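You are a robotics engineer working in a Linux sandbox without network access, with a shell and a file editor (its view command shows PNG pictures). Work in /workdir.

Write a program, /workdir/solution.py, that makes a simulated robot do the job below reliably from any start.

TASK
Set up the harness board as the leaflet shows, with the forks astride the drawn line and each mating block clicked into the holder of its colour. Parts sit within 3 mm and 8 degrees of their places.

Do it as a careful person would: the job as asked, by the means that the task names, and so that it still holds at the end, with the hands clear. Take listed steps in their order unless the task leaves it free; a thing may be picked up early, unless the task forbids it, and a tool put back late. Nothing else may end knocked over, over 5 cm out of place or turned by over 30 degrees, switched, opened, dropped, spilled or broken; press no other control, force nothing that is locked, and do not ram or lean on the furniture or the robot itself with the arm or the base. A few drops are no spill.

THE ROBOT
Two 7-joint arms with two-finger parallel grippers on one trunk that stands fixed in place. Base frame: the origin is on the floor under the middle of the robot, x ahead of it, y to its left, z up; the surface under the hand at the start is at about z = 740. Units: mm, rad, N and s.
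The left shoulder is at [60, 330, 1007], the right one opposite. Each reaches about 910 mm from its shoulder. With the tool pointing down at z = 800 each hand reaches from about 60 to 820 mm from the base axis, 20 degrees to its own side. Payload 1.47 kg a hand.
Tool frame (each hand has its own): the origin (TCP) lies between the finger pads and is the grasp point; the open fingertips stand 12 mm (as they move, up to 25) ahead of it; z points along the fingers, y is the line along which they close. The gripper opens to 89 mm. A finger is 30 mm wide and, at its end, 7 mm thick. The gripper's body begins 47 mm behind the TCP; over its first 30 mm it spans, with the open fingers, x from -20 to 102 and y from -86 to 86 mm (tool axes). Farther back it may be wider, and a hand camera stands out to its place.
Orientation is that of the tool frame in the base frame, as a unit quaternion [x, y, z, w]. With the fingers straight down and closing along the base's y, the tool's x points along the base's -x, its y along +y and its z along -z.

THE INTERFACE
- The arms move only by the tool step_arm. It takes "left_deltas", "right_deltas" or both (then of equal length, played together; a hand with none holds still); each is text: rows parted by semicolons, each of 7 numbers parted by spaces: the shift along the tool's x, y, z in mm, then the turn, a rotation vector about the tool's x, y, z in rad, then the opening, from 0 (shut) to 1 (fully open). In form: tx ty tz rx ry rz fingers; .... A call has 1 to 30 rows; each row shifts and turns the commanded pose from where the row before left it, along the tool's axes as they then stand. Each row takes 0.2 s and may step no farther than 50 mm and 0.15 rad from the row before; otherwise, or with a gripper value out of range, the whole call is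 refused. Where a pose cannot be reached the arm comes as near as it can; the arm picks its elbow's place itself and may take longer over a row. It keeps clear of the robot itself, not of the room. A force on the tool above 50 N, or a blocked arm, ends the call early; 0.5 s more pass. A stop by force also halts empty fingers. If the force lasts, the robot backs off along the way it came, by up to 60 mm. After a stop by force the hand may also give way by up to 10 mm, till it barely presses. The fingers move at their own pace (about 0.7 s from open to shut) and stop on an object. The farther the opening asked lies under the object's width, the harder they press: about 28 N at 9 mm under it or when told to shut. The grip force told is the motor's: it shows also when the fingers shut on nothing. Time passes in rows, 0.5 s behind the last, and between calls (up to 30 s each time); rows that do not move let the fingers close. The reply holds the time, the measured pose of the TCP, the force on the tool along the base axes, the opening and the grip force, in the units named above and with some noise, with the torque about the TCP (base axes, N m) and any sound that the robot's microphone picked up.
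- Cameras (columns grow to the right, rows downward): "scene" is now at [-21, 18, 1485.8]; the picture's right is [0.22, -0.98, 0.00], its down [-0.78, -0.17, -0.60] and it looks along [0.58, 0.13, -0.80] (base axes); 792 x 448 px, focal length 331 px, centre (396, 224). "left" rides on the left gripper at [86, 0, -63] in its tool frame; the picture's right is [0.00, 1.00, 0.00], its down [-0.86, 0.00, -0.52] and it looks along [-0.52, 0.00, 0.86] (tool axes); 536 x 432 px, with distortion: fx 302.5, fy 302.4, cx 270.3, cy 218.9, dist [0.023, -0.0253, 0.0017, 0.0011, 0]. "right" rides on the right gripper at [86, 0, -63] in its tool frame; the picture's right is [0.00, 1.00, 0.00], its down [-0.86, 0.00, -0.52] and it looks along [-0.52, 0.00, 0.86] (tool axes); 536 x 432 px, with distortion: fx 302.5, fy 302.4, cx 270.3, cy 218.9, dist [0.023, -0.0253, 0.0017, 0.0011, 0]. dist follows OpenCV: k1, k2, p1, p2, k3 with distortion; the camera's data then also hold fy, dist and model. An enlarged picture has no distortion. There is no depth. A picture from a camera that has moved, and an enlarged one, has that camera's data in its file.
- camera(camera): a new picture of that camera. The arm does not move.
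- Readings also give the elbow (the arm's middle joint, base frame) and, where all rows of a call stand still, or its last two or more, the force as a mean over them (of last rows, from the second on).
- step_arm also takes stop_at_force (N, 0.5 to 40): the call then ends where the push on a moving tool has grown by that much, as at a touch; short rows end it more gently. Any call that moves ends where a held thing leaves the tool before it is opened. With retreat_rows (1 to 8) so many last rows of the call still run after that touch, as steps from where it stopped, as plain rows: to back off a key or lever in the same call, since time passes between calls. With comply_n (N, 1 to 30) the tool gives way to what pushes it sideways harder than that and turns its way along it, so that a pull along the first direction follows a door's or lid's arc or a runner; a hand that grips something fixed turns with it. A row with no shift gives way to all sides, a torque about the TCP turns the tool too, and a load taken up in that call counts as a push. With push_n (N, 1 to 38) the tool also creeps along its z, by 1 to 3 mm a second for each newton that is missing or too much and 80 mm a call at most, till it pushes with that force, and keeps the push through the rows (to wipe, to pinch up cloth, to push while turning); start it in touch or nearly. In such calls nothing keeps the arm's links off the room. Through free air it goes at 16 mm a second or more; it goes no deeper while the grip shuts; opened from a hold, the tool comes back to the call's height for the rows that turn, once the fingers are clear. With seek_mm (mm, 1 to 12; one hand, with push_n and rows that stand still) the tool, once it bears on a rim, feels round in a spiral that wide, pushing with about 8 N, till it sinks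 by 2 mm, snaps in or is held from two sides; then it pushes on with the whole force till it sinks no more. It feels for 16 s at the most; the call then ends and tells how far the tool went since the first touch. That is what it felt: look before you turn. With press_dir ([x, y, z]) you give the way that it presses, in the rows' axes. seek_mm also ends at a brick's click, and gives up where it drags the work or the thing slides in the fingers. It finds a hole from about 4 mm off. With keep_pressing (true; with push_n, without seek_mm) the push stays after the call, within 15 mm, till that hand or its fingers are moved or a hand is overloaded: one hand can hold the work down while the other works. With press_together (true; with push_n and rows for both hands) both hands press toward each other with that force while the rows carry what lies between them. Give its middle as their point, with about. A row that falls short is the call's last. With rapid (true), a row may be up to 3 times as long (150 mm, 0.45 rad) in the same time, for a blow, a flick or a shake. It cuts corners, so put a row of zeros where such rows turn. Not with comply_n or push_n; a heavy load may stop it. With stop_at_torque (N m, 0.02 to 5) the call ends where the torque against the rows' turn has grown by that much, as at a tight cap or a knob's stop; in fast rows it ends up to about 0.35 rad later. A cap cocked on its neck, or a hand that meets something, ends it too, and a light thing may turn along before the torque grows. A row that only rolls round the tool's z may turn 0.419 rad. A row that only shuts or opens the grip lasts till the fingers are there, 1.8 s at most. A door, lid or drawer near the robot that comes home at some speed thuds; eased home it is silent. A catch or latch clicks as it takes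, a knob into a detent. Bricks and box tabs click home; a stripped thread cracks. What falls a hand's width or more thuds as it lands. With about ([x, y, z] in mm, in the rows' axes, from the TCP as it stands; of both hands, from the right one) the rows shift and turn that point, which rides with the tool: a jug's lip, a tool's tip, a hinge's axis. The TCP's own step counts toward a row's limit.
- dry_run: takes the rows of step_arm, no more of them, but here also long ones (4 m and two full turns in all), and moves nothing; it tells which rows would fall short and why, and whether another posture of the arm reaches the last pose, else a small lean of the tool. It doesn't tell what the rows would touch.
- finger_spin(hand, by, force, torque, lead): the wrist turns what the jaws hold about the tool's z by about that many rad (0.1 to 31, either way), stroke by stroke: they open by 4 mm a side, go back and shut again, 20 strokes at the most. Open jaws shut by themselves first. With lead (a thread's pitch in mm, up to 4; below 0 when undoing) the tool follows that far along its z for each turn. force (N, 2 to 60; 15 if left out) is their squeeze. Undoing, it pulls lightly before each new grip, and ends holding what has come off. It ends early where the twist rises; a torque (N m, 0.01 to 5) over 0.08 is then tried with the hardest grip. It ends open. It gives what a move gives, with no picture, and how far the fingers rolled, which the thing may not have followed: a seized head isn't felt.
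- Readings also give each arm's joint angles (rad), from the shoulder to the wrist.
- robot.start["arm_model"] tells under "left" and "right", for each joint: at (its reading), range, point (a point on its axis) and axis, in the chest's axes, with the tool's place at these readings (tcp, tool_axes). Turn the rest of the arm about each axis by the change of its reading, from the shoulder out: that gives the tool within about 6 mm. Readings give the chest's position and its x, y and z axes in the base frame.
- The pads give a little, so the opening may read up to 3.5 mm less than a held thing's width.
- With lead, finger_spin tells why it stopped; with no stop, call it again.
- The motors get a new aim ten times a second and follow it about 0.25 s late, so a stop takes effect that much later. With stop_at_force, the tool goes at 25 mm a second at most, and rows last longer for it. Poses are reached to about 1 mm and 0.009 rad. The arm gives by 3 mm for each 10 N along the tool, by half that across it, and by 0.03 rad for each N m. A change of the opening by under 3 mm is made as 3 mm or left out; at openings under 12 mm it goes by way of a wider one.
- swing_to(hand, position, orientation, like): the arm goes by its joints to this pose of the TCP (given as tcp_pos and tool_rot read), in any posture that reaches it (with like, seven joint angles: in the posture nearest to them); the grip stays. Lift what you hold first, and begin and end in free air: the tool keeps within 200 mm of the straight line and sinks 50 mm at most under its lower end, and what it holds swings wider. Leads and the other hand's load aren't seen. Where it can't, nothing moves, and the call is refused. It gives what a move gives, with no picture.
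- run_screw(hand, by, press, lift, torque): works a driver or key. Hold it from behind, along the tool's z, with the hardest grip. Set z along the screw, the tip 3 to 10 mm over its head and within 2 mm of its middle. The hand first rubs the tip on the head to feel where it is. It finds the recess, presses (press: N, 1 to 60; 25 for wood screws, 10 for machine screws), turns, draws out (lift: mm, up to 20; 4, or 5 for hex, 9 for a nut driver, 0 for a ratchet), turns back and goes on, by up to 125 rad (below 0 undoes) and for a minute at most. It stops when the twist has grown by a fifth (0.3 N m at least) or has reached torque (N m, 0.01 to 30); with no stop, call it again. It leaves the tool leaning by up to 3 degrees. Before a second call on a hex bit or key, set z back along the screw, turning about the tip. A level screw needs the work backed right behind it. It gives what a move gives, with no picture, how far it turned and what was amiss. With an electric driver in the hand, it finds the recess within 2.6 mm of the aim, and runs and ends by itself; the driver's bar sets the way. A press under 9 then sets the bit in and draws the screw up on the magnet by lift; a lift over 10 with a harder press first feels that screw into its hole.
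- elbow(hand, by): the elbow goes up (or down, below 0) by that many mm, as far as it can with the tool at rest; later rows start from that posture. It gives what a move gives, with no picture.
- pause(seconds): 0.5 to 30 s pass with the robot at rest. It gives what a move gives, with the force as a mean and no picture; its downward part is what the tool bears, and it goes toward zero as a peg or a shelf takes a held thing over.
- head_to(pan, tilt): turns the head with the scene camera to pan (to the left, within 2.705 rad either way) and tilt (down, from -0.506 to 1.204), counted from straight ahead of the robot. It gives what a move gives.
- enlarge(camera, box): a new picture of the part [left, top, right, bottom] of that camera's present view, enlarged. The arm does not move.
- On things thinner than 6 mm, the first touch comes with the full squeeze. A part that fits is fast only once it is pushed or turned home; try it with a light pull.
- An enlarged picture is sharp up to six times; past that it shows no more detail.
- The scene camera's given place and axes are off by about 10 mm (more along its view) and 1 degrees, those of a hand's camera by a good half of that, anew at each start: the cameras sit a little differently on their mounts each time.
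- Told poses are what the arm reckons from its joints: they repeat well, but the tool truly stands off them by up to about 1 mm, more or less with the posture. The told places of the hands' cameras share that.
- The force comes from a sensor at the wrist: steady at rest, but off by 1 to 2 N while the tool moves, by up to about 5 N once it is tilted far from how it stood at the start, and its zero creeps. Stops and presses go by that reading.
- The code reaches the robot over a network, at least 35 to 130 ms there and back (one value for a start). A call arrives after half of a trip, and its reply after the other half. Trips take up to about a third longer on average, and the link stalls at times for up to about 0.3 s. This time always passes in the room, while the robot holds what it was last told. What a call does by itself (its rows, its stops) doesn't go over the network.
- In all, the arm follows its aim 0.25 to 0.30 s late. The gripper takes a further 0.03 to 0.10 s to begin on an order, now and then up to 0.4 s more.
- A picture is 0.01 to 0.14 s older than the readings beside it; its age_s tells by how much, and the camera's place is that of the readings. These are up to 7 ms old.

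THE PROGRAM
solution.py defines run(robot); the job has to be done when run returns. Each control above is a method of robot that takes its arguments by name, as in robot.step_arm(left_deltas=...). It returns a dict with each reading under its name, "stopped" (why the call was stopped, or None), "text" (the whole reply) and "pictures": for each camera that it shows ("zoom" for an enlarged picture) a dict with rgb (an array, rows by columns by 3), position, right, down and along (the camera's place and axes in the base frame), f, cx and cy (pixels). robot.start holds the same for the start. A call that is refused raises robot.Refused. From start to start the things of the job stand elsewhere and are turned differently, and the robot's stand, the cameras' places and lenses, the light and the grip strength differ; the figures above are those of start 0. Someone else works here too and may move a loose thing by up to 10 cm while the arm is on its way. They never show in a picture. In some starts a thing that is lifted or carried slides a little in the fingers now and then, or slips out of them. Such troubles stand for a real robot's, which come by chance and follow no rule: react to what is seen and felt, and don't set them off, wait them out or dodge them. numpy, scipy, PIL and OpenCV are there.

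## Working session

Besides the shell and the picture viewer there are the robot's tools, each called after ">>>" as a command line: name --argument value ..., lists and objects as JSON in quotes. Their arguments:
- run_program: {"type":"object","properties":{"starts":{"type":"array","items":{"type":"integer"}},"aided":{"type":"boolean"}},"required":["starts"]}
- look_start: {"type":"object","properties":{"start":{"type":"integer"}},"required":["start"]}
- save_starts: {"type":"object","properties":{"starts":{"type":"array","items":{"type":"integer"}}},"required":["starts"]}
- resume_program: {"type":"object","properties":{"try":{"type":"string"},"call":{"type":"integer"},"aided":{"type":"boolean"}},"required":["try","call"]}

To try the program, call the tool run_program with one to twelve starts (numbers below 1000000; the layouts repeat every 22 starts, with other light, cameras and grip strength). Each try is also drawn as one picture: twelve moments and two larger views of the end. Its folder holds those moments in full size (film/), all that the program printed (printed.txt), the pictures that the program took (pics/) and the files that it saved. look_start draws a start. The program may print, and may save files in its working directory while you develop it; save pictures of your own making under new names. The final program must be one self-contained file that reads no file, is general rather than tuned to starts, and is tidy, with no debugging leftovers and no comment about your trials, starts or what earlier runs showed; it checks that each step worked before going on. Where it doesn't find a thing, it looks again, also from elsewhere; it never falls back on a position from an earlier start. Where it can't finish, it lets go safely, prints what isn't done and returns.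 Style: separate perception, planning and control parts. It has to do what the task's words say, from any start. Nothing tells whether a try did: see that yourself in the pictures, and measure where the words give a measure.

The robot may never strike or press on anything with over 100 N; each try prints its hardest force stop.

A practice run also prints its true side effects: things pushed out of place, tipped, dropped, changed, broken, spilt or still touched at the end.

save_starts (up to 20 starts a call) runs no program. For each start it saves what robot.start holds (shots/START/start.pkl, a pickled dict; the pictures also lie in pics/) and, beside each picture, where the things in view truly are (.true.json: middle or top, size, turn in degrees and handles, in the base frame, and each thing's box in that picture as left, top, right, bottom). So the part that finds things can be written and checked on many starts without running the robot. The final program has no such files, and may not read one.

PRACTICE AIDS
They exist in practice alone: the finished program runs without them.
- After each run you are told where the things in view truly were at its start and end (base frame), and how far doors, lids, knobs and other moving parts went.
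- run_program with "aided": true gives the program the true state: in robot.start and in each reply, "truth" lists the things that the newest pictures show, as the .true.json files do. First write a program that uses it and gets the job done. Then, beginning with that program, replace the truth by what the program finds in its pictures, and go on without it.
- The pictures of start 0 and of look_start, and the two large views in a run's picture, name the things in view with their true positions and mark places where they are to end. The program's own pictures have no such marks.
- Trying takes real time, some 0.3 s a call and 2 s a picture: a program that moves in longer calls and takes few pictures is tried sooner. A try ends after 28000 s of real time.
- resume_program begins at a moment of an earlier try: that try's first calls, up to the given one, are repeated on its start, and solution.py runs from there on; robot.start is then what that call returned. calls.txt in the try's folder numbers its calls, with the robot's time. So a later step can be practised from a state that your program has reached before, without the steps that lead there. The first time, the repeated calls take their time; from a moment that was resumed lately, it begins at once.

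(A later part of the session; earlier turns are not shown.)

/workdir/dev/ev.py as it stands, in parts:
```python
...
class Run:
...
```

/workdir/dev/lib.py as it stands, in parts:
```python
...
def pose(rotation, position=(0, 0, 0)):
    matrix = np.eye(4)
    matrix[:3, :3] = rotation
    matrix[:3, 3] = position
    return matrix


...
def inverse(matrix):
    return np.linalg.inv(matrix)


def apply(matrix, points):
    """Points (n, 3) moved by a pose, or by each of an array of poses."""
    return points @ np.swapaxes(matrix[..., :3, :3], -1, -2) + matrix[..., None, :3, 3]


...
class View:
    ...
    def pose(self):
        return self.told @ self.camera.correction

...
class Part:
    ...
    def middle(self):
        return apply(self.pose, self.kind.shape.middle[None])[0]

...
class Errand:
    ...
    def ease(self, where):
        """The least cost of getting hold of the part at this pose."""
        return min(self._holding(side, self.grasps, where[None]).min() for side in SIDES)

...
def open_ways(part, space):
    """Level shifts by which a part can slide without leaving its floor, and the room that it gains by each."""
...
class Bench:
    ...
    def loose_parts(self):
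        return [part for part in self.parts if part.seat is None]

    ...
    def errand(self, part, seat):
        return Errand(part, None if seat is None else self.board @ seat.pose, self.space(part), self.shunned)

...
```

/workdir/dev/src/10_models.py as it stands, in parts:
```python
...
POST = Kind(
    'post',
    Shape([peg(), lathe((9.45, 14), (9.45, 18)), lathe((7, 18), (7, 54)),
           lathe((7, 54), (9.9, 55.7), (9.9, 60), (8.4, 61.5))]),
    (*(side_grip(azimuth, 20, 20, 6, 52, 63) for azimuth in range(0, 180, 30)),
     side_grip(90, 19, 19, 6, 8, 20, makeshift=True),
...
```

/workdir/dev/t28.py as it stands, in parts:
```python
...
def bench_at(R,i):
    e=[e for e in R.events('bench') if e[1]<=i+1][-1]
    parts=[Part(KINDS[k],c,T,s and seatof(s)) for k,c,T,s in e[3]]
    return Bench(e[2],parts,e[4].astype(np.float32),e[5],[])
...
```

```bash
cd /workdir && cat dev/src/44_grasps.py dev/src/48_bench.py
```

```text
# ======================================================================
# Planning: grasps, and the moves that bring a part to its seat
# ======================================================================

TILTS = (-40.0, 68.0)   # from the camera's side down to the camera's side up
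TILT_LEEWAY = 6.0       # allowed beyond the limits once a part is in the hand
PEG_IN_SIGHT = 5.0      # with more tilt, a post's flange hides its peg from the camera
OVER_FLOOR = 3.0        # least height of a fingertip over what a part rests on
CRUISE_Z = 832.0        # the hand and its load travel above this height
FINGER_PLAY = 7.0       # least gap that the open fingers leave around a part
BITES = ((29, 0.0), (13, 2.0))  # how deep a part goes between the fingers, and the cost of that
ARM_GIVE = 3.0          # how far a dragged part stays behind the way commanded
REGRASP = 3.0           # the cost of putting a part down and taking it again


@dataclass(frozen=True, eq=False)
class Grasp:
    tool: np.ndarray    # in the part's frame
    grip: Grip
    cost: float

    @property
    def opening(self):
        """The least opening at which the fingers pass the part."""
        return self.grip.span + FINGER_PLAY

    @property
    def lowest(self):
        """How near the fingertips come to the part's lower end."""
        return apply(self.tool, box(16, 0, (fingertip(self.grip.width),) * 2))[:, 2].min()


def symmetric_turns(kind):
    return np.array([turn('z', angle) for angle in range(0, 360, kind.symmetry)])


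def floors_of(kind):
    """The planes, as (up, height) in the part's frame, on which it rests or sits when home."""
    turns = [grip.frame for grip in kind.grips] if kind.round else symmetric_turns(kind)
    ups = [sign * turned[:3, :3] @ rest[2, :3] for rest in kind.rests for turned in turns
           for sign in ((1, -1) if kind.round else (1,))]
    ups = np.unique(np.round(ups, 4) + 0.0, axis=0)
    return [(up, (kind.shape.corners @ up).min()) for up in ups] + [(np.array([0.0, 0.0, 1.0]), kind.depth)]


def best_bite(grip, axes, floors, depth):
    """The tool's pose with these axes at which the pads cover most of a grip's faces, and that area.

    The faces count up to depth mm behind the fingertips.
    """
    tip = fingertip(grip.width)
    face = np.array(list(product(*(np.arange(0.5 - half, half) for half in grip.half))))
    face = apply(inverse(axes) @ grip.frame, np.insert(face, 1, 0, axis=1))
    offsets = np.array(list(product(np.arange(-12, 12.1, 2), [0], np.arange(-45, 5, 0.5))))
    relative = face - offsets[:, None]
    on_pad = (np.abs(relative[..., 0]) < 15) & (relative[..., 2] < tip) & (relative[..., 2] > tip - depth)
    merits = on_pad.sum(1) - 0.3 * np.abs(offsets[:, 0] - grip.aside) + 0.1 * offsets[:, 2]
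    corners = apply(axes, (box(16, 0, (tip, tip)) + offsets[:, None]).reshape(-1, 3))
    for up, height in floors:
        merits[(corners @ up).reshape(len(offsets), -1).min(1) < height + OVER_FLOOR] = 0
    return axes @ shift(*offsets[merits.argmax()]), merits.max()


@lru_cache(maxsize=None)
def grasps_of(kind):
    """The grasps that work between any two ways of resting or sitting."""
    grasps, floors = [], floors_of(kind)
    for grip, angle in product(kind.grips, np.arange(28) * 90 / 7):
        axes = grip.frame @ turn('y', angle)
        facing = [(up, height) for up, height in floors
                  if up @ axes[:3, 2] < -np.cos(np.radians(TILTS[1])) and abs(up @ axes[:3, 1]) < 0.1]
        if grip.makeshift:
            facing = [(up, height) for up, height in facing
                      if up @ axes[:3, 2] < -0.75 and abs(up @ grip.frame[:3, 0]) > 0.9]
        bites = []
        for (depth, extra), pair in product(BITES, combinations_with_replacement(facing, 2)):
            tool, area = best_bite(grip, axes, pair, depth)
            if area > 50 and all(apart(tool, other)[0] > (3 if extra else 0.1) for other, _ in bites):
                bites.append((tool, 150 / area + extra + 3 * grip.makeshift))
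        grasps += [Grasp(tool @ turn('z', flip), grip, cost) for tool, cost in bites for flip in (0, 180)]
    return grasps


@lru_cache(maxsize=None)
def gripping_points(grip):
    """Points on the fingers, open and shut, and on the rest of the hand."""
    opening = grip.span + FINGER_PLAY
    fingers = finger_pieces(opening) + finger_pieces(grip.width)[::4]
    return (np.vstack([surface_points(piece, 8) for piece in fingers]),
            np.vstack([surface_points(piece, 16) for piece in housing_pieces(opening)]))


def room_for_hand(grip, tools, space):
    fingers, housing = gripping_points(grip)
    return np.minimum(space.clearance(tools, fingers, 1.5), space.clearance(tools, housing, 4) - 2)


def tilt_of(tools):
    return np.degrees(np.arctan2(tools[..., 2, 0], -tools[..., 2, 2]))


def upright_enough(tools, leeway=False):
    tilts, extra = tilt_of(tools), TILT_LEEWAY * leeway
    return (tilts > TILTS[0] - extra) & (tilts < TILTS[1] + extra) & (np.abs(tools[..., 2, 1]) < 0.4)


def free_spots(space, count):
    """Places on the table with room around them, well apart and within easy reach."""
    places = np.array(list(product(range(270, 700, 15), range(-450, 451, 15), [TABLE_Z + 2])), float)
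    room = space.room(places).astype(float)
    merit = np.where(room > 40, np.minimum(room, 100) - 0.08 * np.abs(places[:, :2] - (420, 0)).sum(1), -np.inf)
    spots = []
    while len(spots) < count and np.isfinite(merit.max()):
        spots.append(places[merit.argmax(), :2])
        merit[np.linalg.norm(places[:, :2] - spots[-1], axis=1) < 120] = -np.inf
    return spots


@dataclass
class Move:
    """One arm holds a part in a grasp and brings it to a pose: its seat or a stop on the table."""
    cost: float
    side: str
    grasp: Grasp
    goal: np.ndarray
    final: bool


class Errand:
    """The ways of bringing a part to a seat: directly, or after one or two stops on the table.

    Without a seat, the part is only to be put out of the way. Shunned are the tool poses
    that have been tried and didn't get a part seated.
    """

    def __init__(self, part, seat_pose, space, shunned):
        self.kind, self.space, self.shunned = part.kind, space, shunned
        self.seating = seat_pose is not None
        self.spin = np.eye(4)
        if self.kind.round and abs(part.pose[2, 2]) < 0.9:
            self.spin = turn('z', np.degrees(np.arctan2(part.pose[2, 1], part.pose[2, 0])))
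        self.grasps = [Grasp(self.spin @ grasp.tool, grasp.grip, grasp.cost) for grasp in grasps_of(self.kind)]
        if self.seating:
            self.stages = [(seat_pose @ symmetric_turns(self.kind), 0.0)]
        else:
            self.stages = [self._stops]

    def reluctance(self, tools):
        """The extra cost of tool poses that are like shunned ones."""
        return sum(2.5 * (np.abs(tools - tool) < (0.15, 0.15, 0.15, 15)).all((-1, -2)) for tool in self.shunned)

    def _holding(self, side, grasps, poses, fine=False, leeway=False):
        """What it costs (grasps, poses) to hold the part at each pose; fine work wants an upright hand."""
        tools = poses[None] @ np.array([grasp.tool for grasp in grasps])[:, None]
        costs = np.where(upright_enough(tools, leeway), 0.0, np.inf)
        costs += (tilt_of(tools) / (28 if fine else 70)) ** 2 + (tools[..., 2, 1] / 0.15) ** 2
        if fine:
            costs += [[4 * grasp.grip.edge_on if grasp.lowest > self.kind.depth + 1 else np.inf] for grasp in grasps]
            costs[(tilt_of(tools) > PEG_IN_SIGHT + TILT_LEEWAY * leeway) & self.kind.round] = np.inf
        costs += self.reluctance(tools)
        open_ = np.isfinite(costs)
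        costs[open_] += 0.5 * best_postures(side, tools[open_], self.space, leeway=leeway)[1]
        for grip in {grasp.grip for grasp in grasps}:
            open_ = np.isfinite(costs) & np.array([grasp.grip is grip for grasp in grasps])[:, None]
            room = room_for_hand(grip, tools[open_], self.space)
            costs[open_] += np.where(room >= 2 - leeway, 12 / np.maximum(room, 2) ** 1.3, np.inf)
        open_ = np.isfinite(costs)
        hovers = shift(z=CRUISE_Z - TABLE_Z) @ tools[open_]
        costs[open_] += 0.1 * best_postures(side, hovers, self.space, leeway=leeway)[1]
        return costs

    @cached_property
    def _stops(self):
        """Poses on the table, upright or lying, and the risk that the part topples at each."""
        lying = [self.kind.rests[1] @ turned @ inverse(self.spin) for turned in symmetric_turns(self.kind)]
        if self.kind is FORK:
            lying += [self.kind.rests[2] @ turned for turned in symmetric_turns(self.kind)]
        spots = free_spots(self.space, 8)
        places = [(UPRIGHT, spot) for spot in spots] + list(product(lying, spots[:4]))
        stops = np.array([resting(self.kind, rest, yaw, *spot, TABLE_Z) for rest, spot in places
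                          for yaw in range(0, 360, 30)]).reshape(-1, 4, 4)
        return stops, 3.0 * self.kind.top_heavy * (stops[:, 2, 2] > 0.9)

    def _stage(self, stage):
        """The goals that lie so many moves from the seat, and what it costs to go on from each."""
        if stage == len(self.stages):
            stops, risks = self._stops
            worth = np.full(len(stops), np.inf)
            for side in SIDES:
                moves = sorted(self._onward(side, self.grasps, stage - 1), key=lambda move: move.cost)
                for rest in np.unique(stops[:, 2, :3].round(2), axis=0):
                    alike = np.abs(stops[:, 2, :3] - rest).max(1) < 0.01
                    usable = [move for move in moves if upright_enough(stops[alike][0] @ move.grasp.tool)][:16]
                    if usable:
                        costs = self._holding(side, [move.grasp for move in usable], stops[alike])
                        worth[alike] = np.minimum(worth[alike], (costs.T + [move.cost for move in usable]).min(1))
            open_ = np.isfinite(worth)
            self.stages.append((stops[open_], (worth + risks)[open_] + REGRASP))
        return self.stages[stage]

    def _onward(self, side, grasps, stage, leeway=False):
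        """For each grasp that has one, the best move to a goal of a stage."""
        goals, worth = self._stage(stage)
        if not grasps or not len(goals):
            return []
        final = self.seating and stage == 0
        costs = self._holding(side, grasps, goals, final, leeway) + worth
        return [Move(row.min() + grasp.cost, side, grasp, goals[row.argmin()], final)
                for grasp, row in zip(grasps, costs) if np.isfinite(row.min())]

    def _best(self, starts, stops, leeway=False):
        """The cheapest move, given what it costs each arm to get each grasp."""
        best = None
        for stage in range(1 + stops * self.seating):
            if best is not None and best.cost < 4 + stage * (REGRASP + 1.5):
                break
            for side, costs in starts.items():
                for move in self._onward(side, sorted(costs, key=costs.get)[:80], stage, leeway):
                    move.cost += costs[move.grasp]
                    if best is None or move.cost < best.cost:
                        best = move
        return best

    def ease(self, where):
        """The least cost of getting hold of the part at this pose."""
        return min(self._holding(side, self.grasps, where[None]).min() for side in SIDES)

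    def from_rest(self, where, stops=2, extra=lambda side, tool: 0, leeway=False):
        """The best first move for the part at this pose, or None."""
        starts = {}
        for side in SIDES:
            costs = self._holding(side, self.grasps, where[None], leeway=leeway)[:, 0]
            starts[side] = {grasp: cost + extra(side, where @ grasp.tool)
                            for grasp, cost in zip(self.grasps, costs) if np.isfinite(cost)}
        return self._best(starts, stops)

    def from_above(self, where, side, tool):
        """The best first move for a part that is seen anew, with a hand about to take it at a tool pose; or None."""
        def change(other_side, other_tool):
            return 3 * (other_side != side or not is_near(other_tool, tool))

        return self.from_rest(where, extra=change) or self.from_rest(where, extra=change, leeway=True)

    def from_hand(self, side, grasp):
        """The best move for the part as an arm holds it, or None."""
        return self._best({side: {grasp: 1.0}}, 2, leeway=True)


@dataclass
class Drag:
    """One arm sets its shut fingertips on a part and draws it along a level way."""
    cost: float
    side: str
    tool: np.ndarray
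    way: np.ndarray


def open_ways(part, space):
    """Level shifts by which a part can slide without leaving its floor, and the room that it gains by each."""
    floor = part.corners[:, 2].min()
    outline = apply(part.pose, part.kind.shape.points) * (1, 1, 0) + (0, 0, floor + 5)
    lengthwise = np.degrees(np.arctan2(part.pose[1, 2], part.pose[0, 2]))
    for length, heading in product((7, 20, 35, 55, 80), np.arange(0, 360, 22.5)):
        way = length * turn('z', lengthwise + heading)[:3, 0]
        room = np.minimum(space.room(outline + np.linspace(0, way, 9)[:, None]), 25)
        touching = (room == 0).mean(1)
        borne = abs(space.heights[MAP.index(part.middle + way)] - floor) < 5
        if borne and touching.max() < touching[0] + 0.03 and touching[-1] == 0:
            yield way, room[-1].mean() - room[0].mean()


def plan_drag(part, errand):
    """The easiest drag that takes a part which can't be gripped to where it can, or at least has more room; or None.

    A part that rolls lags behind the fingertips, and has to stay under them.
    """
    if np.isfinite(errand.ease(part.pose)):
        return None
    space, axis = errand.space, part.pose[:3, 2]
    top = np.r_[apply(part.pose, part.kind.shape.heart[None])[0, :2], part.corners[:, 2].max()]
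    touches = ((0, 0, 0), (0, 11, 0.7), (0, -11, 0.7), (20, 14, 1), (-20, -14, 1), (-36, -14, 2))  # tilt, edge, cost
    tools = np.array([tool_pose(top, heading, tilt) @ shift(edge, 0, -fingertip(0))
                      for heading in range(0, 360, 15) for tilt, edge, _ in touches])
    drags = []
    for way, gain in open_ways(part, space):
        lag = 0.75 * part.kind.round * (way - (way @ axis) * axis) * (1, 1, 0)
        under = np.abs(apply(inverse(tools), (top - lag)[None])[:, 0] - (0, 0, fingertip(0))) < (14.5, 6, 2)
        costs = np.where(under.all(1), np.resize([cost for *_, cost in touches], len(tools)), np.inf)
        costs += errand.reluctance(tools) + np.linalg.norm(way) / 30
        costs += min(errand.ease(shift(*way) @ part.pose), 20 - gain / 2 if gain > 1.5 else np.inf)
        path = np.array([shift(*point) for point in np.linspace(0, way + lag, 5)])
        room = np.min([space.clearance(point @ tools, gripper_points(0), 5) for point in path], axis=0)
        costs += np.where(room >= 1, 8 / np.maximum(room, 1), np.inf)
        for side in SIDES:
            total = costs + sum(best_postures(side, end @ tools, space)[1] / 4 for end in path[[0, -1]])
            drags.append(Drag(total.min(), side, tools[total.argmin()], way + lag + ARM_GIVE * unit(way)))
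    return min((drag for drag in drags if np.isfinite(drag.cost)), key=lambda drag: drag.cost, default=None)


def hover_over(tool, cloud):
    """The pose straight above a tool pose at which the hand and its load clear all parts."""
    return shift(z=max(45.0, CRUISE_Z - apply(tool, cloud)[:, 2].min())) @ tool


def is_near(tool, other):
    """Whether a short straight move leads from one tool pose to the other."""
    distance, angle = apart(tool, other)
    return distance < 20 and angle < 20


def suits(part, seat):
    return part.kind is seat.kind and part.colour == seat.colour


def parts_besides(parts):
    """The (kind, colour) of each part that the leaflet needs besides these."""
    needed = [(seat.kind, seat.colour) for step in leaflet_steps() for seat in step]
    for part in parts:
        needed.remove((part.kind, part.colour))
    return needed


@dataclass
class Fetch:
    """A part to take, the seat that it is meant for (None if it is only in the way) and its first move."""
    part: Part
    seat: Seat
    move: Move


@dataclass
class Bench:
    """What is known of the bench."""
    board: np.ndarray
    parts: list
    heights: np.ndarray
    racks: np.ndarray
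    shunned: list

    def space(self, *left_out):
        solids = [(part.kind.shape, part.pose) for part in self.parts if part not in left_out]
        return Space(self.heights, solids + [(BOARD, self.board)])

    def move_board(self, board):
        self.board = board
        for part in self.parts:
            if part.seat is not None:
                part.pose = board @ part.seat.pose

    def loose_parts(self):
        return [part for part in self.parts if part.seat is None]

    def open_seats(self, seats):
        return [seat for seat in seats if all(part.seat is not seat for part in self.parts)]

    def ready_seats(self, seats):
        """The open seats, less those of blocks whose holder isn't in place."""
        holders = [part.colour for part in self.parts if part.kind is HOLDER and part.seat is not None]
        return [seat for seat in self.open_seats(seats) if seat.kind is not BLOCK or seat.colour in holders]

    def still_seated(self, board, views):
        """The seated parts that the views still show, on the board as it now lies."""
        self.move_board(board)
        return [part for part in self.parts if part.seat is not None
                and sum(is_gone(part, view) for view in views) < 2]

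    def adopt_those_in_place(self, parts):
        """Count as seated the parts that stand in their holes already."""
        for part, seat in product(parts, sum(leaflet_steps()[:3], [])):
            offsets = [apart(part.pose @ turned, self.board @ seat.pose) for turned in symmetric_turns(seat.kind)]
            if suits(part, seat) and self.open_seats([seat]) and any(
                    distance < 4 and (angle < 15 or seat.kind.round) for distance, angle in offsets):
                part.seat = seat
        self.move_board(self.board)

    def doubt_holder(self, seat):
        """Have the holder under a block's seat sought anew."""
        for part in self.parts:
            if seat.kind is BLOCK and part.kind is HOLDER and part.colour == seat.colour:
                part.seat = None

    def height_in_sight(self, part, goal, eye):
        """The least height over its goal at which nothing hides a part from an eye that rises with it."""
        for height in range(part.kind.depth + 9, 88, 8):
            raised = apply(shift(z=height), np.vstack([eye, apply(goal, part.kind.shape.corners) - (0, 0, 3)]))
            if not any(other.hides(raised[0], raised[1:]) for other in self.parts if other is not part):
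                break
        return height

    def remoteness(self, seat):
        return min(np.linalg.norm((self.board @ seat.pose)[:2, 3] - SHOULDER[side][:2]) for side in SIDES)

    def errand(self, part, seat):
        return Errand(part, None if seat is None else self.board @ seat.pose, self.space(part), self.shunned)

    def hemmed_in(self):
        """The loose parts that will be hard to get at once the posts and the forks stand."""
        standing = [Part(seat.kind, seat.colour, self.board @ seat.pose)
                    for seat in self.open_seats(sum(leaflet_steps()[:2], []))]
        later = replace(self, parts=self.parts + standing)
        return [part for part in self.loose_parts()
                if any(np.linalg.norm(part.middle - other.middle) < 150 for other in standing)
                and later.errand(part, None).ease(part.pose) > max(3.5, self.errand(part, None).ease(part.pose) + 1)]


def cheapest_fetch(bench, parts, seat):
    """Of these parts the one that is easiest to bring to a seat (or out of the way), with its first move; or None."""
    errands = {part: bench.errand(part, seat) for part in parts}
    best = None
    for stops in (0, 2):
        for part, errand in errands.items():
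            move = errand.from_rest(part.pose, stops) if best is None or best.move.cost > 8 or not stops else None
            if move is not None and (best is None or move.cost < best.move.cost):
                best = Fetch(part, seat, move)
    return best


def plans_for(bench, seats):
    """What could be done next toward filling these seats, the most pressing first; None where it won't work.

    The remotest seat is served first, while the board is still clear. A part that lies on the board,
    would be hemmed in or is next to one that can't be gripped is put out of the way.
    """
    loose = bench.loose_parts()
    on_board = [part for part in loose if (np.abs(apply(inverse(bench.board), part.corners)[:, :2])
                                           < np.subtract(BOARD_HALF, 8)).all(1).any()]
    urgent = on_board or bench.hemmed_in()
    needed = [part for part in loose if any(suits(part, seat) for seat in seats)]
    neighbours = [part for part in loose
                  if any(0 < np.linalg.norm(part.middle - other.middle) < 110 for other in needed)]
    for wanted, in_the_way, stuck in ((urgent, urgent, on_board), (needed, neighbours, needed)):
        for seat in sorted(seats, key=bench.remoteness, reverse=True):
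            yield cheapest_fetch(bench, [part for part in wanted if suits(part, seat)], seat)
        yield cheapest_fetch(bench, in_the_way, None)
        for part in stuck:
            yield plan_drag(part, bench.errand(part, None))


def plan_next(bench, seats):
    """The Fetch or the Drag to do next, or None."""
    return next(filter(None, plans_for(bench, seats)), None)
```

```bash
cd /workdir/dev && cat t28.py | head -60; cat rec.py; ls
```

```text
from ev import *
def bench_at(R,i):
    e=[e for e in R.events('bench') if e[1]<=i+1][-1]
    parts=[Part(KINDS[k],c,T,s and seatof(s)) for k,c,T,s in e[3]]
    return Bench(e[2],parts,e[4].astype(np.float32),e[5],[])
if __name__=='__main__':
    R=Run('020_start17');b=bench_at(R,403)
    f=[p for p in b.loose_parts() if p.kind is FORK][0];f.seat=[s for s in leaflet_steps()[1] if 'column 1' in s.name][0];b.move_board(b.board)
    e=R.at(403,'held')[0];tool=e[1][5];where=e[3]
    part=[p for p in b.parts if p.kind is HOLDER and p.colour==BLUE][0];seat=[s for s in leaflet_steps()[2] if s.colour==BLUE][0]
    er=b.errand(part,seat);m=er.from_rest(part.pose);print(m.side,m.final,m.cost,vec(m.grasp.tool))
    g=Grasp(inverse(where)@tool,m.grasp.grip,m.grasp.cost);print(vec(g.tool))
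    for gg in (m.grasp,g):
        goals=er.stages[0][0];T=goals@gg.tool
        print(er._holding('right',[gg],goals,True,True),tilt_of(T),best_postures('right',T,er.space,leeway=True)[1],room_for_hand(gg.grip,T,er.space),best_postures('right',shift(z=92)@T,er.space,leeway=True))


# ---------------- development wrapper (not part of the final program) ----------------
import pickle as _pk, time as _tm, traceback as _tb
np.set_printoptions(precision=1, suppress=True, linewidth=170)
def _vec(T): return np.r_[T[:3, 3], Rotation.from_matrix(T[:3, :3]).as_rotvec(degrees=True)]
class _Rec:
    def __init__(s, robot):
        if 'left' not in (robot.start.get('pictures') or {}) or 'right' not in robot.start['pictures']:
            robot.start['pictures'] = {k: robot.camera(camera=k)['pictures'][k] for k in ('left', 'right', 'scene')}
        s._r = robot; s.start = robot.start; s.Refused = robot.Refused; s.log = [('start', {}, s._strip(robot.start))]; s.t = 0; s.ev = []; s.txt = []
    def _strip(s, r):
        r = dict(r)
        if r.get('pictures'):
            r['pictures'] = {k: {**v, 'rgb': cv2.imencode('.png', np.ascontiguousarray(v['rgb']), [cv2.IMWRITE_PNG_COMPRESSION, 1])[1].tobytes()} for k, v in r['pictures'].items()}
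        return r
    def __getattr__(s, name):
        def call(**kw):
            t = _tm.time()
            try: r = getattr(s._r, name)(**kw)
            except s.Refused as e:
                s.log.append((name, kw, str(e))); s.say('REFUSED', e); raise
            s.t += _tm.time() - t
            s.log.append((name, kw, s._strip(r if name in ('camera', 'enlarge') else {**r, 'pictures': None})))
            if name in ('camera', 'enlarge'): s.lastpic = len(s.log) - 1
            extra = [l for l in r['text'].split('\n') if l and not l.startswith(('left', 'right', 'chest', 'head', 'clock'))]
            if name in ("step_arm", "swing_to"):
                odd = [l for l in extra if not l.startswith(("stopped", "done", "truth", "picture"))]
                if r["stopped"] and "as much as was asked" not in r["stopped"] or odd: s.say("   reply", str(r["stopped"])[:90], odd)
            return r
        return call
    def say(s, *a): s.txt.append(f'[{len(s.log) - 1}] ' + ' '.join(str(x) for x in a))
def _pp(p): return (KINDS.index(p.kind), p.colour, p.pose.copy())
def _hook(owner, name, after):
    f = getattr(owner, name) if owner else globals()[name]
    def g(*a, **k):
        r = f(*a, **k); after(r, *a, **k); return r
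    setattr(owner, name, g) if owner else globals().__setitem__(name, g)
def _vw(v): return (REC.lastpic, v.camera.name, v.camera.mount, v.camera.correction, v.camera.table_colour, v.tool, v.width)
def _sighted(tag):
    def after(r, part, *rest):
        view = rest[-1]; f = sight.fit
        if tag == 'home': ok, r = r, f.pose
        REC.ev.append((tag, _vw(view), _pp(part), r))
        REC.say('  ', tag, part.kind.name, None if r is None else (apply(r, part.kind.shape.middle[None])[0], _vec(inverse(part.pose) @ r)), 'sup %.2f' % f.support, ok if tag == 'home' else '')
    return after
def _seat(r, seat, board, view, parts):
    REC.ev.append(('seat', _vw(view), seat.name, board, [_pp(p) for p in parts], r)); REC.say('   seat', seat.name, None if r is None else _vec(inverse(board @ seat.pose) @ r))
def _plan(r, bench, seats):
    if r is None: return REC.say('PLAN none')
    if isinstance(r, Drag): return REC.say('PLAN drag', r.side, r.tool[:3, 3], 'tilt %.0f' % tilt_of(r.tool), r.way, 'cost %.1f' % r.cost)
    p, s, m = r.part, r.seat, r.move
    REC.say('PLAN', p.kind.name, p.middle, s and s.name, m.side, 'w', m.grasp.grip.width, 'tilt %.0f>%.0f' % (tilt_of(p.pose @ m.grasp.tool), tilt_of(m.goal @ m.grasp.tool)), 'final' if m.final else m.goal[:3, 3], 'cost %.1f' % m.cost)
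def _surveyed(r, job):
    b = job.bench; REC.ev.append(('bench', len(REC.log), b.board, [(*_pp(p), p.seat and p.seat.name) for p in b.parts], b.heights.astype(np.float16), b.racks, {s: a.camera.correction for s, a in job.arms.items()}))
    REC.say('SURVEY', _vec(b.board), len(b.parts), 'parts,', len(b.loose_parts()), 'loose')
    if len(b.parts) < 15: print('survey: only', len(b.parts))
_hook(None, 'sight_resting', _sighted('rest')); _hook(None, 'sight_held', _sighted('held')); _hook(None, 'sight_seat', _seat); _hook(None, 'plan_next', _plan)
_hook(Job, 'survey', _surveyed); _hook(None, 'is_home', _sighted('home')); _hook(Job, 'push_in', lambda r, job, arm, tool: REC.say('   PUSH', arm.hold.part.kind.name, 'w', arm.hold.grasp.grip.width, 'tilt %.0f' % tilt_of(tool), 'short %.1f' % r, arm.snapped))
_hook(Arm, 'feel_down', lambda r, arm, target, force: force != 5 and REC.say('   feel', force, 'left %.1f' % r))
_hook(Arm, 'set_opening', lambda r, arm, w: w < arm.width - 3 and REC.say('   grip %.1f' % arm.width))
_hook(Setback, '__init__', lambda r, e, msg: REC.say('SETBACK', msg))
_co = Job.carry_out
Job.carry_out = lambda self, troubles: _co(self, troubles[:2])
_run = run
def run(robot):
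    rec = _Rec(robot); t = _tm.time()
    globals()['REC'] = rec
    try: _run(rec)
    except Exception: print(_tb.format_exc()[-1500:])
    finally:
        _pk.dump(rec.log, open('rec.pkl', 'wb')); _pk.dump(rec.ev, open('ev.pkl', 'wb')); open('log.txt', 'w').write('\n'.join(rec.txt) + '\n')
        print('calls', len(rec.log), 'real', round(_tm.time() - t), 'in robot', round(rec.t))
a.png
b.png
base.py
build.sh
cal
cal1.py
cams0.pkl
dbg.py
dead.pkl
e1.py
e2.py
e3.py
e4.py
e5.py
e6.py
ed.py
ev.py
ik0.py
kin0.py
l2.py
layouts.txt
lg.sh
lib.py
lm.py
m.py
m0.png
m1.png
m2.png
m3.png
m_drag.py
mont.py
old_e6_solution.py
probe.py
ps.py
rec.py
rect.py
rs.py
s0.py
seek.py
sg.sh
src
sv.py
swings.pkl
t.py
t1.py
t10.py
t11.py
t12.py
t13.py
t14.py
t15.py
t16.py
t17.py
t18.pkl
t18.py
t19.py
t2.py
t20.py
t21.py
t22.py
t23.py
t24.py
t25.py
t26.py
t27.py
t28.py
t29.py
t3.py
t30.py
t31.pkl
t31.py
t32.py
t33.py
t34.py
t35.py
t36.py
t37.py
t38.py
t4.py
t5.py
t6.py
t7.py
t8.py
t9.py
tr.py
```

```bash
cd /workdir/dev && cat src/40_space.py src/60_control.py
```

```text
# ======================================================================
# Planning: free space, postures and routes
# ======================================================================

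class Space:
    """Sideways distance to the nearest obstacle, for points at any height."""
    LEVELS = np.r_[np.arange(TABLE_Z, 830, 2), np.arange(830, CEILING + 1, 15)]

    def __init__(self, heights, solids=()):
        self.heights = heights.copy()
        for shape, where in solids:
            for piece in shape.pieces:
                corners = apply(where, piece)
                covered = fill_hulls(MAP.size, [MAP.pixels(corners)]) > 0
                self.heights[covered] = np.maximum(self.heights[covered], corners[:, 2].max())
        layers, count = [np.zeros(MAP.size, np.uint8)], -1
        for z in self.LEVELS:
            free = (self.heights <= z).astype(np.uint8)
            if free.sum() == count:
                layers.append(layers[-1])
                continue
            count = free.sum()
            cells = np.minimum(cv2.distanceTransform(free, cv2.DIST_L2, 5), 120)
            layers.append((np.maximum(cells - 0.5, 0) * MAP.cell).astype(np.uint8))
        self.layers = np.array(layers)
        self.layer_at = np.searchsorted(self.LEVELS, TABLE_Z - 1 + np.arange(CEILING - TABLE_Z + 3), 'right')

    def room(self, points, headroom=0.0):
        """Distance from each point to anything that reaches within headroom of its height."""
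        height = (points[..., 2] - (headroom + TABLE_Z - 1)).astype(np.int32)
        return self.layers[(self.layer_at[np.clip(height, 0, len(self.layer_at) - 1)], *MAP.index(points))]

    def clearance(self, poses, points, headroom):
        """Least room around a cloud of points, at each of the poses."""
        poses, points = poses.astype(np.float32), points.astype(np.float32)
        return np.concatenate([self.room(apply(poses[i:i + 400], points), headroom).min(1)
                               for i in range(0, len(poses), 400)] + [np.zeros(0)])

    def room_for_arm(self, elbows, wrists):
        """How far forearms are from coming too near an obstacle or the trunk."""
        forearm = elbows[:, None] + np.linspace(0, 1, len(OFF_TRUNK))[:, None] * (wrists - elbows)[:, None]
        return np.minimum(self.room(forearm, 70) - 60.0, np.linalg.norm(forearm[..., :2], axis=-1) - OFF_TRUNK).min(1)


def strain(joints, swivel, leeway):
    """How awkward postures are: 0 is easy, inf is out of the question. Leeway widens the limits a little."""
    margin = np.minimum(joints - JOINT_LOW, JOINT_HIGH - joints)
    q1, q3, q4, q5, q6 = (joints[..., i] for i in (0, 2, 3, 4, 5))
    cost = (2.5 * (1 - swivel) + 0.15 * q5 ** 2 + 0.05 * (q1 ** 2 + q3 ** 2)
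            + (np.clip(0.4 - margin, 0, None) ** 2).sum(-1) * 15
            + np.clip(1.25 - q4, 0, None) ** 2 * 6 + np.clip(q4 - 2.5, 0, None) ** 2 * 15
            + np.clip(0.3 - q6, 0, None) ** 2 + np.clip(q6 - 2.0, 0, None) ** 2 * 5)
    reserve = np.min([2 * (margin.min(-1) - 0.12), swivel + 0.1, q4 - 0.72, 2.85 - q4,
                      2.3 - np.abs(q5), q6 + 0.9, 2.5 - q6], axis=0)
    return np.where(reserve > -0.14 * leeway, cost + 10 * np.clip(-reserve, 0, None), np.inf)


def best_postures(side, tools, space, like=None, samples=48, leeway=False):
    """The easiest posture for each tool pose (near like, if given) and its cost."""
    spins = np.linspace(JOINT_LOW[6] + 0.125, JOINT_HIGH[6] - 0.125, samples)
    postures, costs = np.zeros((len(tools), 7)), np.full(len(tools), np.inf)
    wrists = tools[:, :3, 3] - WRIST_TO_TOOL[2] * tools[:, :3, 2]
    within = np.flatnonzero(np.linalg.norm(wrists - SHOULDER[side], axis=1) < 725)
    for index in np.array_split(within, len(within) // 300 + 1) if len(within) else ():
        joints, swivel = solve_arm(side, tools[index], spins)
        cost = strain(joints, swivel, leeway)
        liking = 0 if like is None else np.nan_to_num(3 * ((joints - like) ** 2).sum(-1))
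        best = (np.arange(len(index)), (cost + liking).argmin(1))
        postures[index], costs[index] = joints[best], cost[best]
    found = np.flatnonzero(np.isfinite(costs))
    if len(found):
        room = space.room_for_arm(*forward(side, postures[found])[1:])
        costs[found] += np.where(room > (0 if leeway else 8), np.clip(2 - room / 15, 0, None), np.inf)
    return postures, costs


def posture_for(side, tool, space, like=None):
    postures, costs = best_postures(side, tool[None], space, like, samples=360, leeway=True)
    return postures[0] if np.isfinite(costs[0]) else None


def plan_route(side, start, goal, cloud, space):
    """Postures to pass on the way from start to goal, in a detour over the obstacles if need be."""
    def drawn_in(joints, share):
        wrist = forward(side, joints)[2][0] - SHOULDER[side]
        bearing = np.arctan2(wrist[1], wrist[0]) * MIRROR[side][0]
        return joints + share * (np.array([bearing, -0.55, 0, 2.1, 0, 1.6, joints[6]]) - joints)

    def margin(route):
        path = np.vstack([np.linspace(a, b, int(np.abs(b - a).max() / 0.035) + 2)
                          for a, b in zip(route, route[1:])])
        tools, elbows, wrists = forward(side, path)
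        away = np.minimum(*(np.abs(path - end).max(1) for end in (start, goal)))
        wanted = np.clip(2 + 80 * away, 0, 18)
        blocked = (space.room_for_arm(elbows, wrists) < 0) & (away > 0.1)
        return (space.clearance(tools, cloud, 10) - wanted - 30 * blocked).min()

    routes = [[start, goal]]
    for share, inset in ((0.12, 0.3), (0.25, 0.2), (0.25, 0.0), (0.5, 0.1), (0.5, 0.0), (1.0, 0.0)):
        vias = [drawn_in(start + t * (goal - start), share) for t in (inset, 1 - inset)]
        routes.append([start, *vias, goal])
    margins = []
    for route in routes:
        margins.append(margin(route))
        if margins[-1] >= 0:
            return route
    return routes[int(np.argmax(margins))] if max(margins) > -8 else None


def in_hops(side, route):
    """A route cut into hops so short that the tool stays near a straight line in each."""
    hops = []
    for a, b in zip(route, route[1:]):
        for count in range(1, 12):
            tools = forward(side, np.linspace(a, b, 2 * count + 1))[0][:, :3, 3]
            bulge = np.linalg.norm(tools[1::2] - (tools[:-1:2] + tools[2::2]) / 2, axis=1).max()
            if bulge < 45 and (np.abs(b - a) / count < (1.1, 1.1, 1.1, 1.1, 1.1, 1.1, 2.6)).all():
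                break
        hops += list(np.linspace(a, b, count + 1)[1:])
    return hops


def plan_viewpoint(side, mount, target, distance, heading, tilt, space, cloud):
    """A tool pose from which the hand's camera looks at target about as wished, or None."""
    tools, wishes = [], []
    for swing, lift, farther in product((0, 25, -25, 50, -50), (0, 15, -15, 30), (0, 50, 110)):
        tool = tool_pose((0, 0, 0), heading + swing, tilt + lift)
        spot = apply(tool @ mount, np.array([[0, -0.12, 1]]) * (distance + farther))[0]
        tools.append(shift(*(target - spot)) @ tool)
        wishes.append(abs(swing) / 25 + abs(lift) / 20 + farther / 40)
    tools = np.array(tools)
    costs = best_postures(side, tools, space)[1] + wishes
    costs[space.clearance(tools, cloud, 25) < 25] = np.inf
    return tools[costs.argmin()] if np.isfinite(costs.min()) else None


def bearing(side, point):
    """Heading from a shoulder to a point."""
    x, y = point[:2] - SHOULDER[side][:2]
    return np.degrees(np.arctan2(y, x))


# ======================================================================
# Control: the arms and the cameras
# ======================================================================

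class Setback(Exception):
    """A step didn't work out; the job looks again and carries on."""


class BadHold(Setback):
    """A setback after which the part in the fingers has to be taken anew."""


class Head:
    SIZE = (792, 448)

    def __init__(self, robot):
        self.robot = robot
        self.camera = Camera('scene')
        self.wide = None

    def turn_to(self, pan, tilt):
        self.robot.head_to(pan=pan, tilt=tilt)

    def look(self):
        self.wide = View(self.camera, self.robot.camera(camera='scene')['pictures']['scene'])
        return self.wide

    def look_closely(self, points):
        """An enlarged picture of the region around some points."""
        frame = framing(self.wide.project(points)[0], self.SIZE)
        return View(self.camera, self.robot.enlarge(camera='scene', box=frame)['pictures']['zoom'])


def framing(pixels, size):
    """The box with the picture's proportions that holds these pixels, at most six times enlarged."""
    size = np.array(size, float)
    low, high = np.clip(pixels.min(0), 0, size), np.clip(pixels.max(0), 0, size)
    half = size * np.clip(((high - low) / size).max(), 1 / 6, 1) / 2
    centre = np.clip((low + high) / 2, half, size - half)
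    return [int(round(v)) for v in np.r_[centre - half, centre + half]]


@dataclass
class Hold:
    """A part in the fingers, and the seat that it is meant for."""
    part: Part
    grasp: Grasp
    seat: Seat
    picked_at: np.ndarray
    setbacks: int = 0


class Arm:
    SIZE = (536, 432)

    def __init__(self, robot, side):
        self.robot, self.side = robot, side
        self.camera = Camera(side)
        self.opening = FULL_OPENING
        self.hold = None
        self.snapped = False
        self._read(robot.start)
        self.wide = View(self.camera, robot.start['pictures'][side], self.tool, self.width)

    def _read(self, reply):
        side = self.side
        self.tool = pose(Rotation.from_quat(reply[f'{side}_tool_rot']).as_matrix(), reply[f'{side}_tcp_pos'])
        self.joints = np.array(reply[f'{side}_joint angles'], float)
        self.width = reply[f'{side}_width']
        self.snapped |= 'snap' in str(reply.get('heard'))
        if self.hold is not None:
            self.hold.part.pose = self.tool @ inverse(self.hold.grasp.tool)
        return reply

    @property
    def load(self):
        """The pieces of the part held, in the tool frame."""
        if self.hold is None:
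            return []
        return [apply(inverse(self.hold.grasp.tool), piece) for piece in self.hold.part.kind.shape.pieces]

    @property
    def cloud(self):
        """Points on the hand and its load, in the tool frame."""
        return np.vstack([gripper_points(round(self.width)), *self.load])

    def find_load_at(self, where):
        """Take note of the true pose of the part held."""
        self.hold.part.pose = where
        self.hold.grasp = replace(self.hold.grasp, tool=inverse(where) @ self.tool)

    def look(self):
        reply = self.robot.camera(camera=self.side)
        self.wide = View(self.camera, reply['pictures'][self.side], self.tool, self.width, self.load)
        return self.wide

    def look_closely(self, points):
        """An enlarged picture of the region around some points."""
        local = apply(inverse(self.tool @ self.camera.mount @ self.camera.correction), points)
        pixels = local[:, :2] / local[:, 2:] * self.wide.f + self.wide.matrix[:2, 2]
        reply = self.robot.enlarge(camera=self.side, box=framing(pixels, self.SIZE))
        return View(self.camera, reply['pictures']['zoom'], self.tool, self.width)

    def look_at(self, part):
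        return self.look_closely(part.middle + box(*[part.kind.shape.radius] * 3))

    def _play(self, rows, **options):
        """Run rows of shifts and turns; tells whether they were stopped."""
        lines = [' '.join(f'{v:.5f}' for v in (*row, self.opening / FULL_OPENING)) for row in rows]
        for first in range(0, len(lines), 30):
            text = {f'{self.side}_deltas': ';'.join(lines[first:first + 30])}
            if self._read(self.robot.step_arm(**text, **options))['stopped']:
                return True
        return False

    def _rows_to(self, target, step):
        change = inverse(self.tool) @ target
        spin = Rotation.from_matrix(change[:3, :3]).as_rotvec()
        count = int(max(1, np.ceil(np.linalg.norm(change[:3, 3]) / step), np.ceil(np.linalg.norm(spin) / 0.1)))
        return [np.r_[Rotation.from_rotvec(-spin * i / count).apply(change[:3, 3]), spin] / count
                for i in range(count)]

    def move(self, target, step=25.0, **options):
        """Go in a straight line; tells whether something stopped the move."""
        return self._play(self._rows_to(target, step), **options)

    def set_opening(self, width):
        self.opening = float(np.clip(width, 0, FULL_OPENING))
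        self._play([np.zeros(6)])

    def swing(self, joints, tool=None, halvings=3):
        """Go by the joints to a posture, in shorter hops if a long one is refused; tells whether it was stopped."""
        tool = forward(self.side, joints)[0][0] if tool is None else tool
        try:
            reply = self.robot.swing_to(hand=self.side, position=tool[:3, 3].tolist(), like=joints.tolist(),
                                        orientation=Rotation.from_matrix(tool[:3, :3]).as_quat().tolist())
        except self.robot.Refused as refusal:
            if not halvings:
                raise Setback(f'the {self.side} arm cannot get there ({refusal})') from None
            midway = (self.joints + joints) / 2
            return self.swing(midway, None, halvings - 1) or self.swing(joints, tool, halvings - 1)
        return bool(self._read(reply)['stopped'])

    def route_to(self, target, space, like=None):
        goal = posture_for(self.side, target, space, like)
        return None if goal is None else plan_route(self.side, self.joints, goal, self.cloud, space)

    def travel(self, target, space, like=None):
        """Go to a tool pose around the obstacles."""
        route = self.route_to(target, space, like)
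        if route is None and self.climb(space):
            route = self.route_to(target, space, like)
        if route is None:
            raise Setback(f'the {self.side} arm has no free way')
        hops = in_hops(self.side, route)
        for joints in hops:
            if self.swing(joints, target if joints is hops[-1] else None):
                raise Setback(f'the {self.side} arm was stopped on its way')
        distance, angle = apart(self.tool, target)
        if distance > 8 or angle > 4:
            raise Setback(f'the {self.side} arm fell short')

    def climb(self, space):
        """Go some way straight up, if there is room; tells whether that worked."""
        higher = shift(z=min(90, CEILING - self.tool[2, 3])) @ self.tool
        return (higher[2, 3] > self.tool[2, 3] + 10 and posture_for(self.side, higher, space, self.joints) is not None
                and not self.move(higher, 5, stop_at_force=6))

    def hover(self, tool, space):
        """Go to the pose above a tool pose, in a posture from which the arm can reach down to it."""
        self.travel(hover_over(tool, self.cloud), space, posture_for(self.side, tool, space))

    def approach(self, target):
        """Go in a straight line through what should be free air."""
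        if self.move(target, 5, stop_at_force=6):
            raise Setback(f'the {self.side} hand met something')

    def feel_down(self, target, force):
        """Go gently to a pose, or till the push reaches force; returns how far above it the tool ends."""
        self.snapped = False
        self.move(target, 1, stop_at_force=force)
        return self.tool[2, 3] - target[2, 3]

    def wipe(self, way, force):
        """Go along a level way while pressing straight down."""
        rows = [np.zeros(6)] * 4 + self._rows_to(shift(*way) @ self.tool, 4)
        self._play(rows, push_n=force, press_dir=(-self.tool[2, :3]).tolist())

    def rise(self):
        """Go straight up till the hand and its load clear all parts."""
        height = CRUISE_Z - apply(self.tool, self.cloud)[:, 2].min()
        if height > 2 and self.move(shift(z=height) @ self.tool, 15):
            raise Setback(f'the {self.side} hand was stopped as it rose')

    def grips(self, grip):
        """Whether the fingers stand as far apart as the faces of a grip."""
        return grip.width - 4 < self.width < grip.span + 3

    def let_go(self):
        grasp, self.hold = self.hold.grasp, None
        self.set_opening(grasp.opening)
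```

```bash
cd /workdir/dev && export OMP_NUM_THREADS=1 OPENBLAS_NUM_THREADS=1 && cat ev.py | head -60 && cat > t39.py <<'E'
from t28 import *
R=Run('029_start75')
for i in (61,122,183,254,325,396,469):
    b=bench_at(R,i)
    ps=[p for p in b.loose_parts() if p.kind is POST]
    for p in ps:
        er=b.errand(p,None)
        loc=inverse(b.board)@p.pose
        ways=list(open_ways(p,er.space))
        print(i,p.middle.round(1),'axis',p.pose[:3,2].round(2),'loc',apply(inverse(b.board),p.corners)[:,1].min().round(1),'ease',er.ease(p.pose).round(1),'ways',len(ways),[(w.round(0)[:2].tolist(),round(g,1)) for w,g in ways if g>1.5][:6])
E
python t39.py
```

```text
from dbg import *
class Run:
    def __init__(s,d):
        if not d.startswith('/'): d='/workdir/runs/'+d
        s.L=pickle.load(open(d+'/rec.pkl','rb'));s.E=pickle.load(open(d+'/ev.pkl','rb'))
    def pic(s,i):
        p=dict(list(s.L[i][2]['pictures'].values())[0]);p['rgb']=cv2.imdecode(np.frombuffer(p['rgb'],np.uint8),1);return p
    def view(s,vw,load=()):
        i,name,mount,cor,tc,tool,width=vw
        return View(Camera(name,mount,cor,tc),s.pic(i),tool,width,load)
    def events(s,tag): return [e for e in s.E if e[0]==tag]
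    def at(s,i,tag=None): return [e for e in s.E if e[0]!='bench' and e[1][0]==i and tag in(None,e[0])]
    def truth(s,i): return s.L[i][2].get('truth',[])
    def readings(s,i):
        while not isinstance(s.L[i][2],dict) or 'left_tool_rot' not in s.L[i][2]: i-=1
        return s.L[i][2]
    def wide(s,i):
        name=s.L[i][1]['camera'];vw=[e[1] for e in s.E if e[0]!='bench' and e[1][1]==name]
        r=s.readings(i);v=min(vw,key=lambda v:abs(v[0]-i))
        return s.view((i,*v[1:5],pose(Rotation.from_quat(r[f'{name}_tool_rot']).as_matrix(),r[f'{name}_tcp_pos']),r[f'{name}_width']))
def mk(pp): return Part(KINDS[pp[0]],pp[1],pp[2])
def seatof(name): return [s for st in leaflet_steps() for s in st if s.name==name][0]
def show(R,i,plain=False):
    ev=R.at(i)
    if not ev: im=bgr(R.wide(i))
    else:
        v=R.view(ev[0][1]);im=bgr(v)
        for e in [] if plain else ev:
            if e[0] in('rest','held','home'):
                p=mk(e[2]);draw(v,p.kind.shape,p.pose if e[3] is None else e[3],im=im,col=(0,0,255) if e[3] is None else (255,255,255))
            elif e[0]=='seat' and e[5] is not None:
                s=seatof(e[2])
                if s.kind is BLOCK: draw(v,HOLDER.shape,e[5]@shift(z=-19),im=im,col=(255,0,255))
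                else: draw(v,BOARD,e[5]@inverse(s.pose),im=im,col=(255,0,255))
    cv2.putText(im,str(i),(4,20),0,0.7,(0,255,255),2);return im
if __name__=='__main__':
    ims=[]
    for a in sys.argv[3:]:
        if '_' in a: R=Run(a)
        else: ims.append(show(R,int(a.rstrip('p')),a.endswith('p')))
    mont(ims,'/workdir/dev/a.png',int(sys.argv[1]),float(sys.argv[2]))
61 [706.1   7.3 749.9] axis [ 0.1   0.99 -0.  ] loc 101.9 ease inf ways 20 [([13.0, -15.0], np.float64(9.4)), ([18.0, -9.0], np.float64(13.0)), ([20.0, -2.0], np.float64(14.6)), ([19.0, 6.0], np.float64(13.8)), ([15.0, 13.0], np.float64(10.9)), ([22.0, -27.0], np.float64(18.7))]
122 [706.1   7.4 749.9] axis [ 0.08  1.   -0.  ] loc 102.0 ease inf ways 22 [([13.0, -15.0], np.float64(9.9)), ([18.0, -9.0], np.float64(13.3)), ([20.0, -2.0], np.float64(14.6)), ([19.0, 6.0], np.float64(13.6)), ([15.0, 13.0], np.float64(10.4)), ([11.0, -33.0], np.float64(11.2))]
183 [706.8   7.5 749.9] axis [0.09 1.   0.  ] loc 102.6 ease inf ways 33 [([2.0, -7.0], np.float64(1.9)), ([4.0, -5.0], np.float64(4.2)), ([6.0, -3.0], np.float64(5.8)), ([7.0, -1.0], np.float64(6.6)), ([7.0, 2.0], np.float64(6.4)), ([5.0, 4.0], np.float64(5.3))]
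254 [714.9  54.8 749.9] axis [0.18 0.98 0.  ] loc 110.5 ease inf ways 42 [([4.0, -6.0], np.float64(2.4)), ([6.0, -4.0], np.float64(3.4)), ([7.0, -1.0], np.float64(3.8)), ([7.0, 1.0], np.float64(3.8)), ([6.0, 4.0], np.float64(3.4)), ([4.0, 6.0], np.float64(2.4))]
325 [717.9  58.8 749.9] axis [0.1 1.  0. ] loc 114.7 ease inf ways 46 [([4.0, -5.0], np.float64(2.1)), ([6.0, -3.0], np.float64(2.7)), ([7.0, -1.0], np.float64(2.9)), ([7.0, 2.0], np.float64(2.8)), ([5.0, 4.0], np.float64(2.5)), ([3.0, 6.0], np.float64(1.7))]
396 [725.3  63.1 749.9] axis [0.1 1.  0. ] loc 122.5 ease inf ways 48 []
469 [737.5  73.6 749.9] axis [0.11 0.99 0.  ] loc 134.6 ease 3.0 ways 49 []
```

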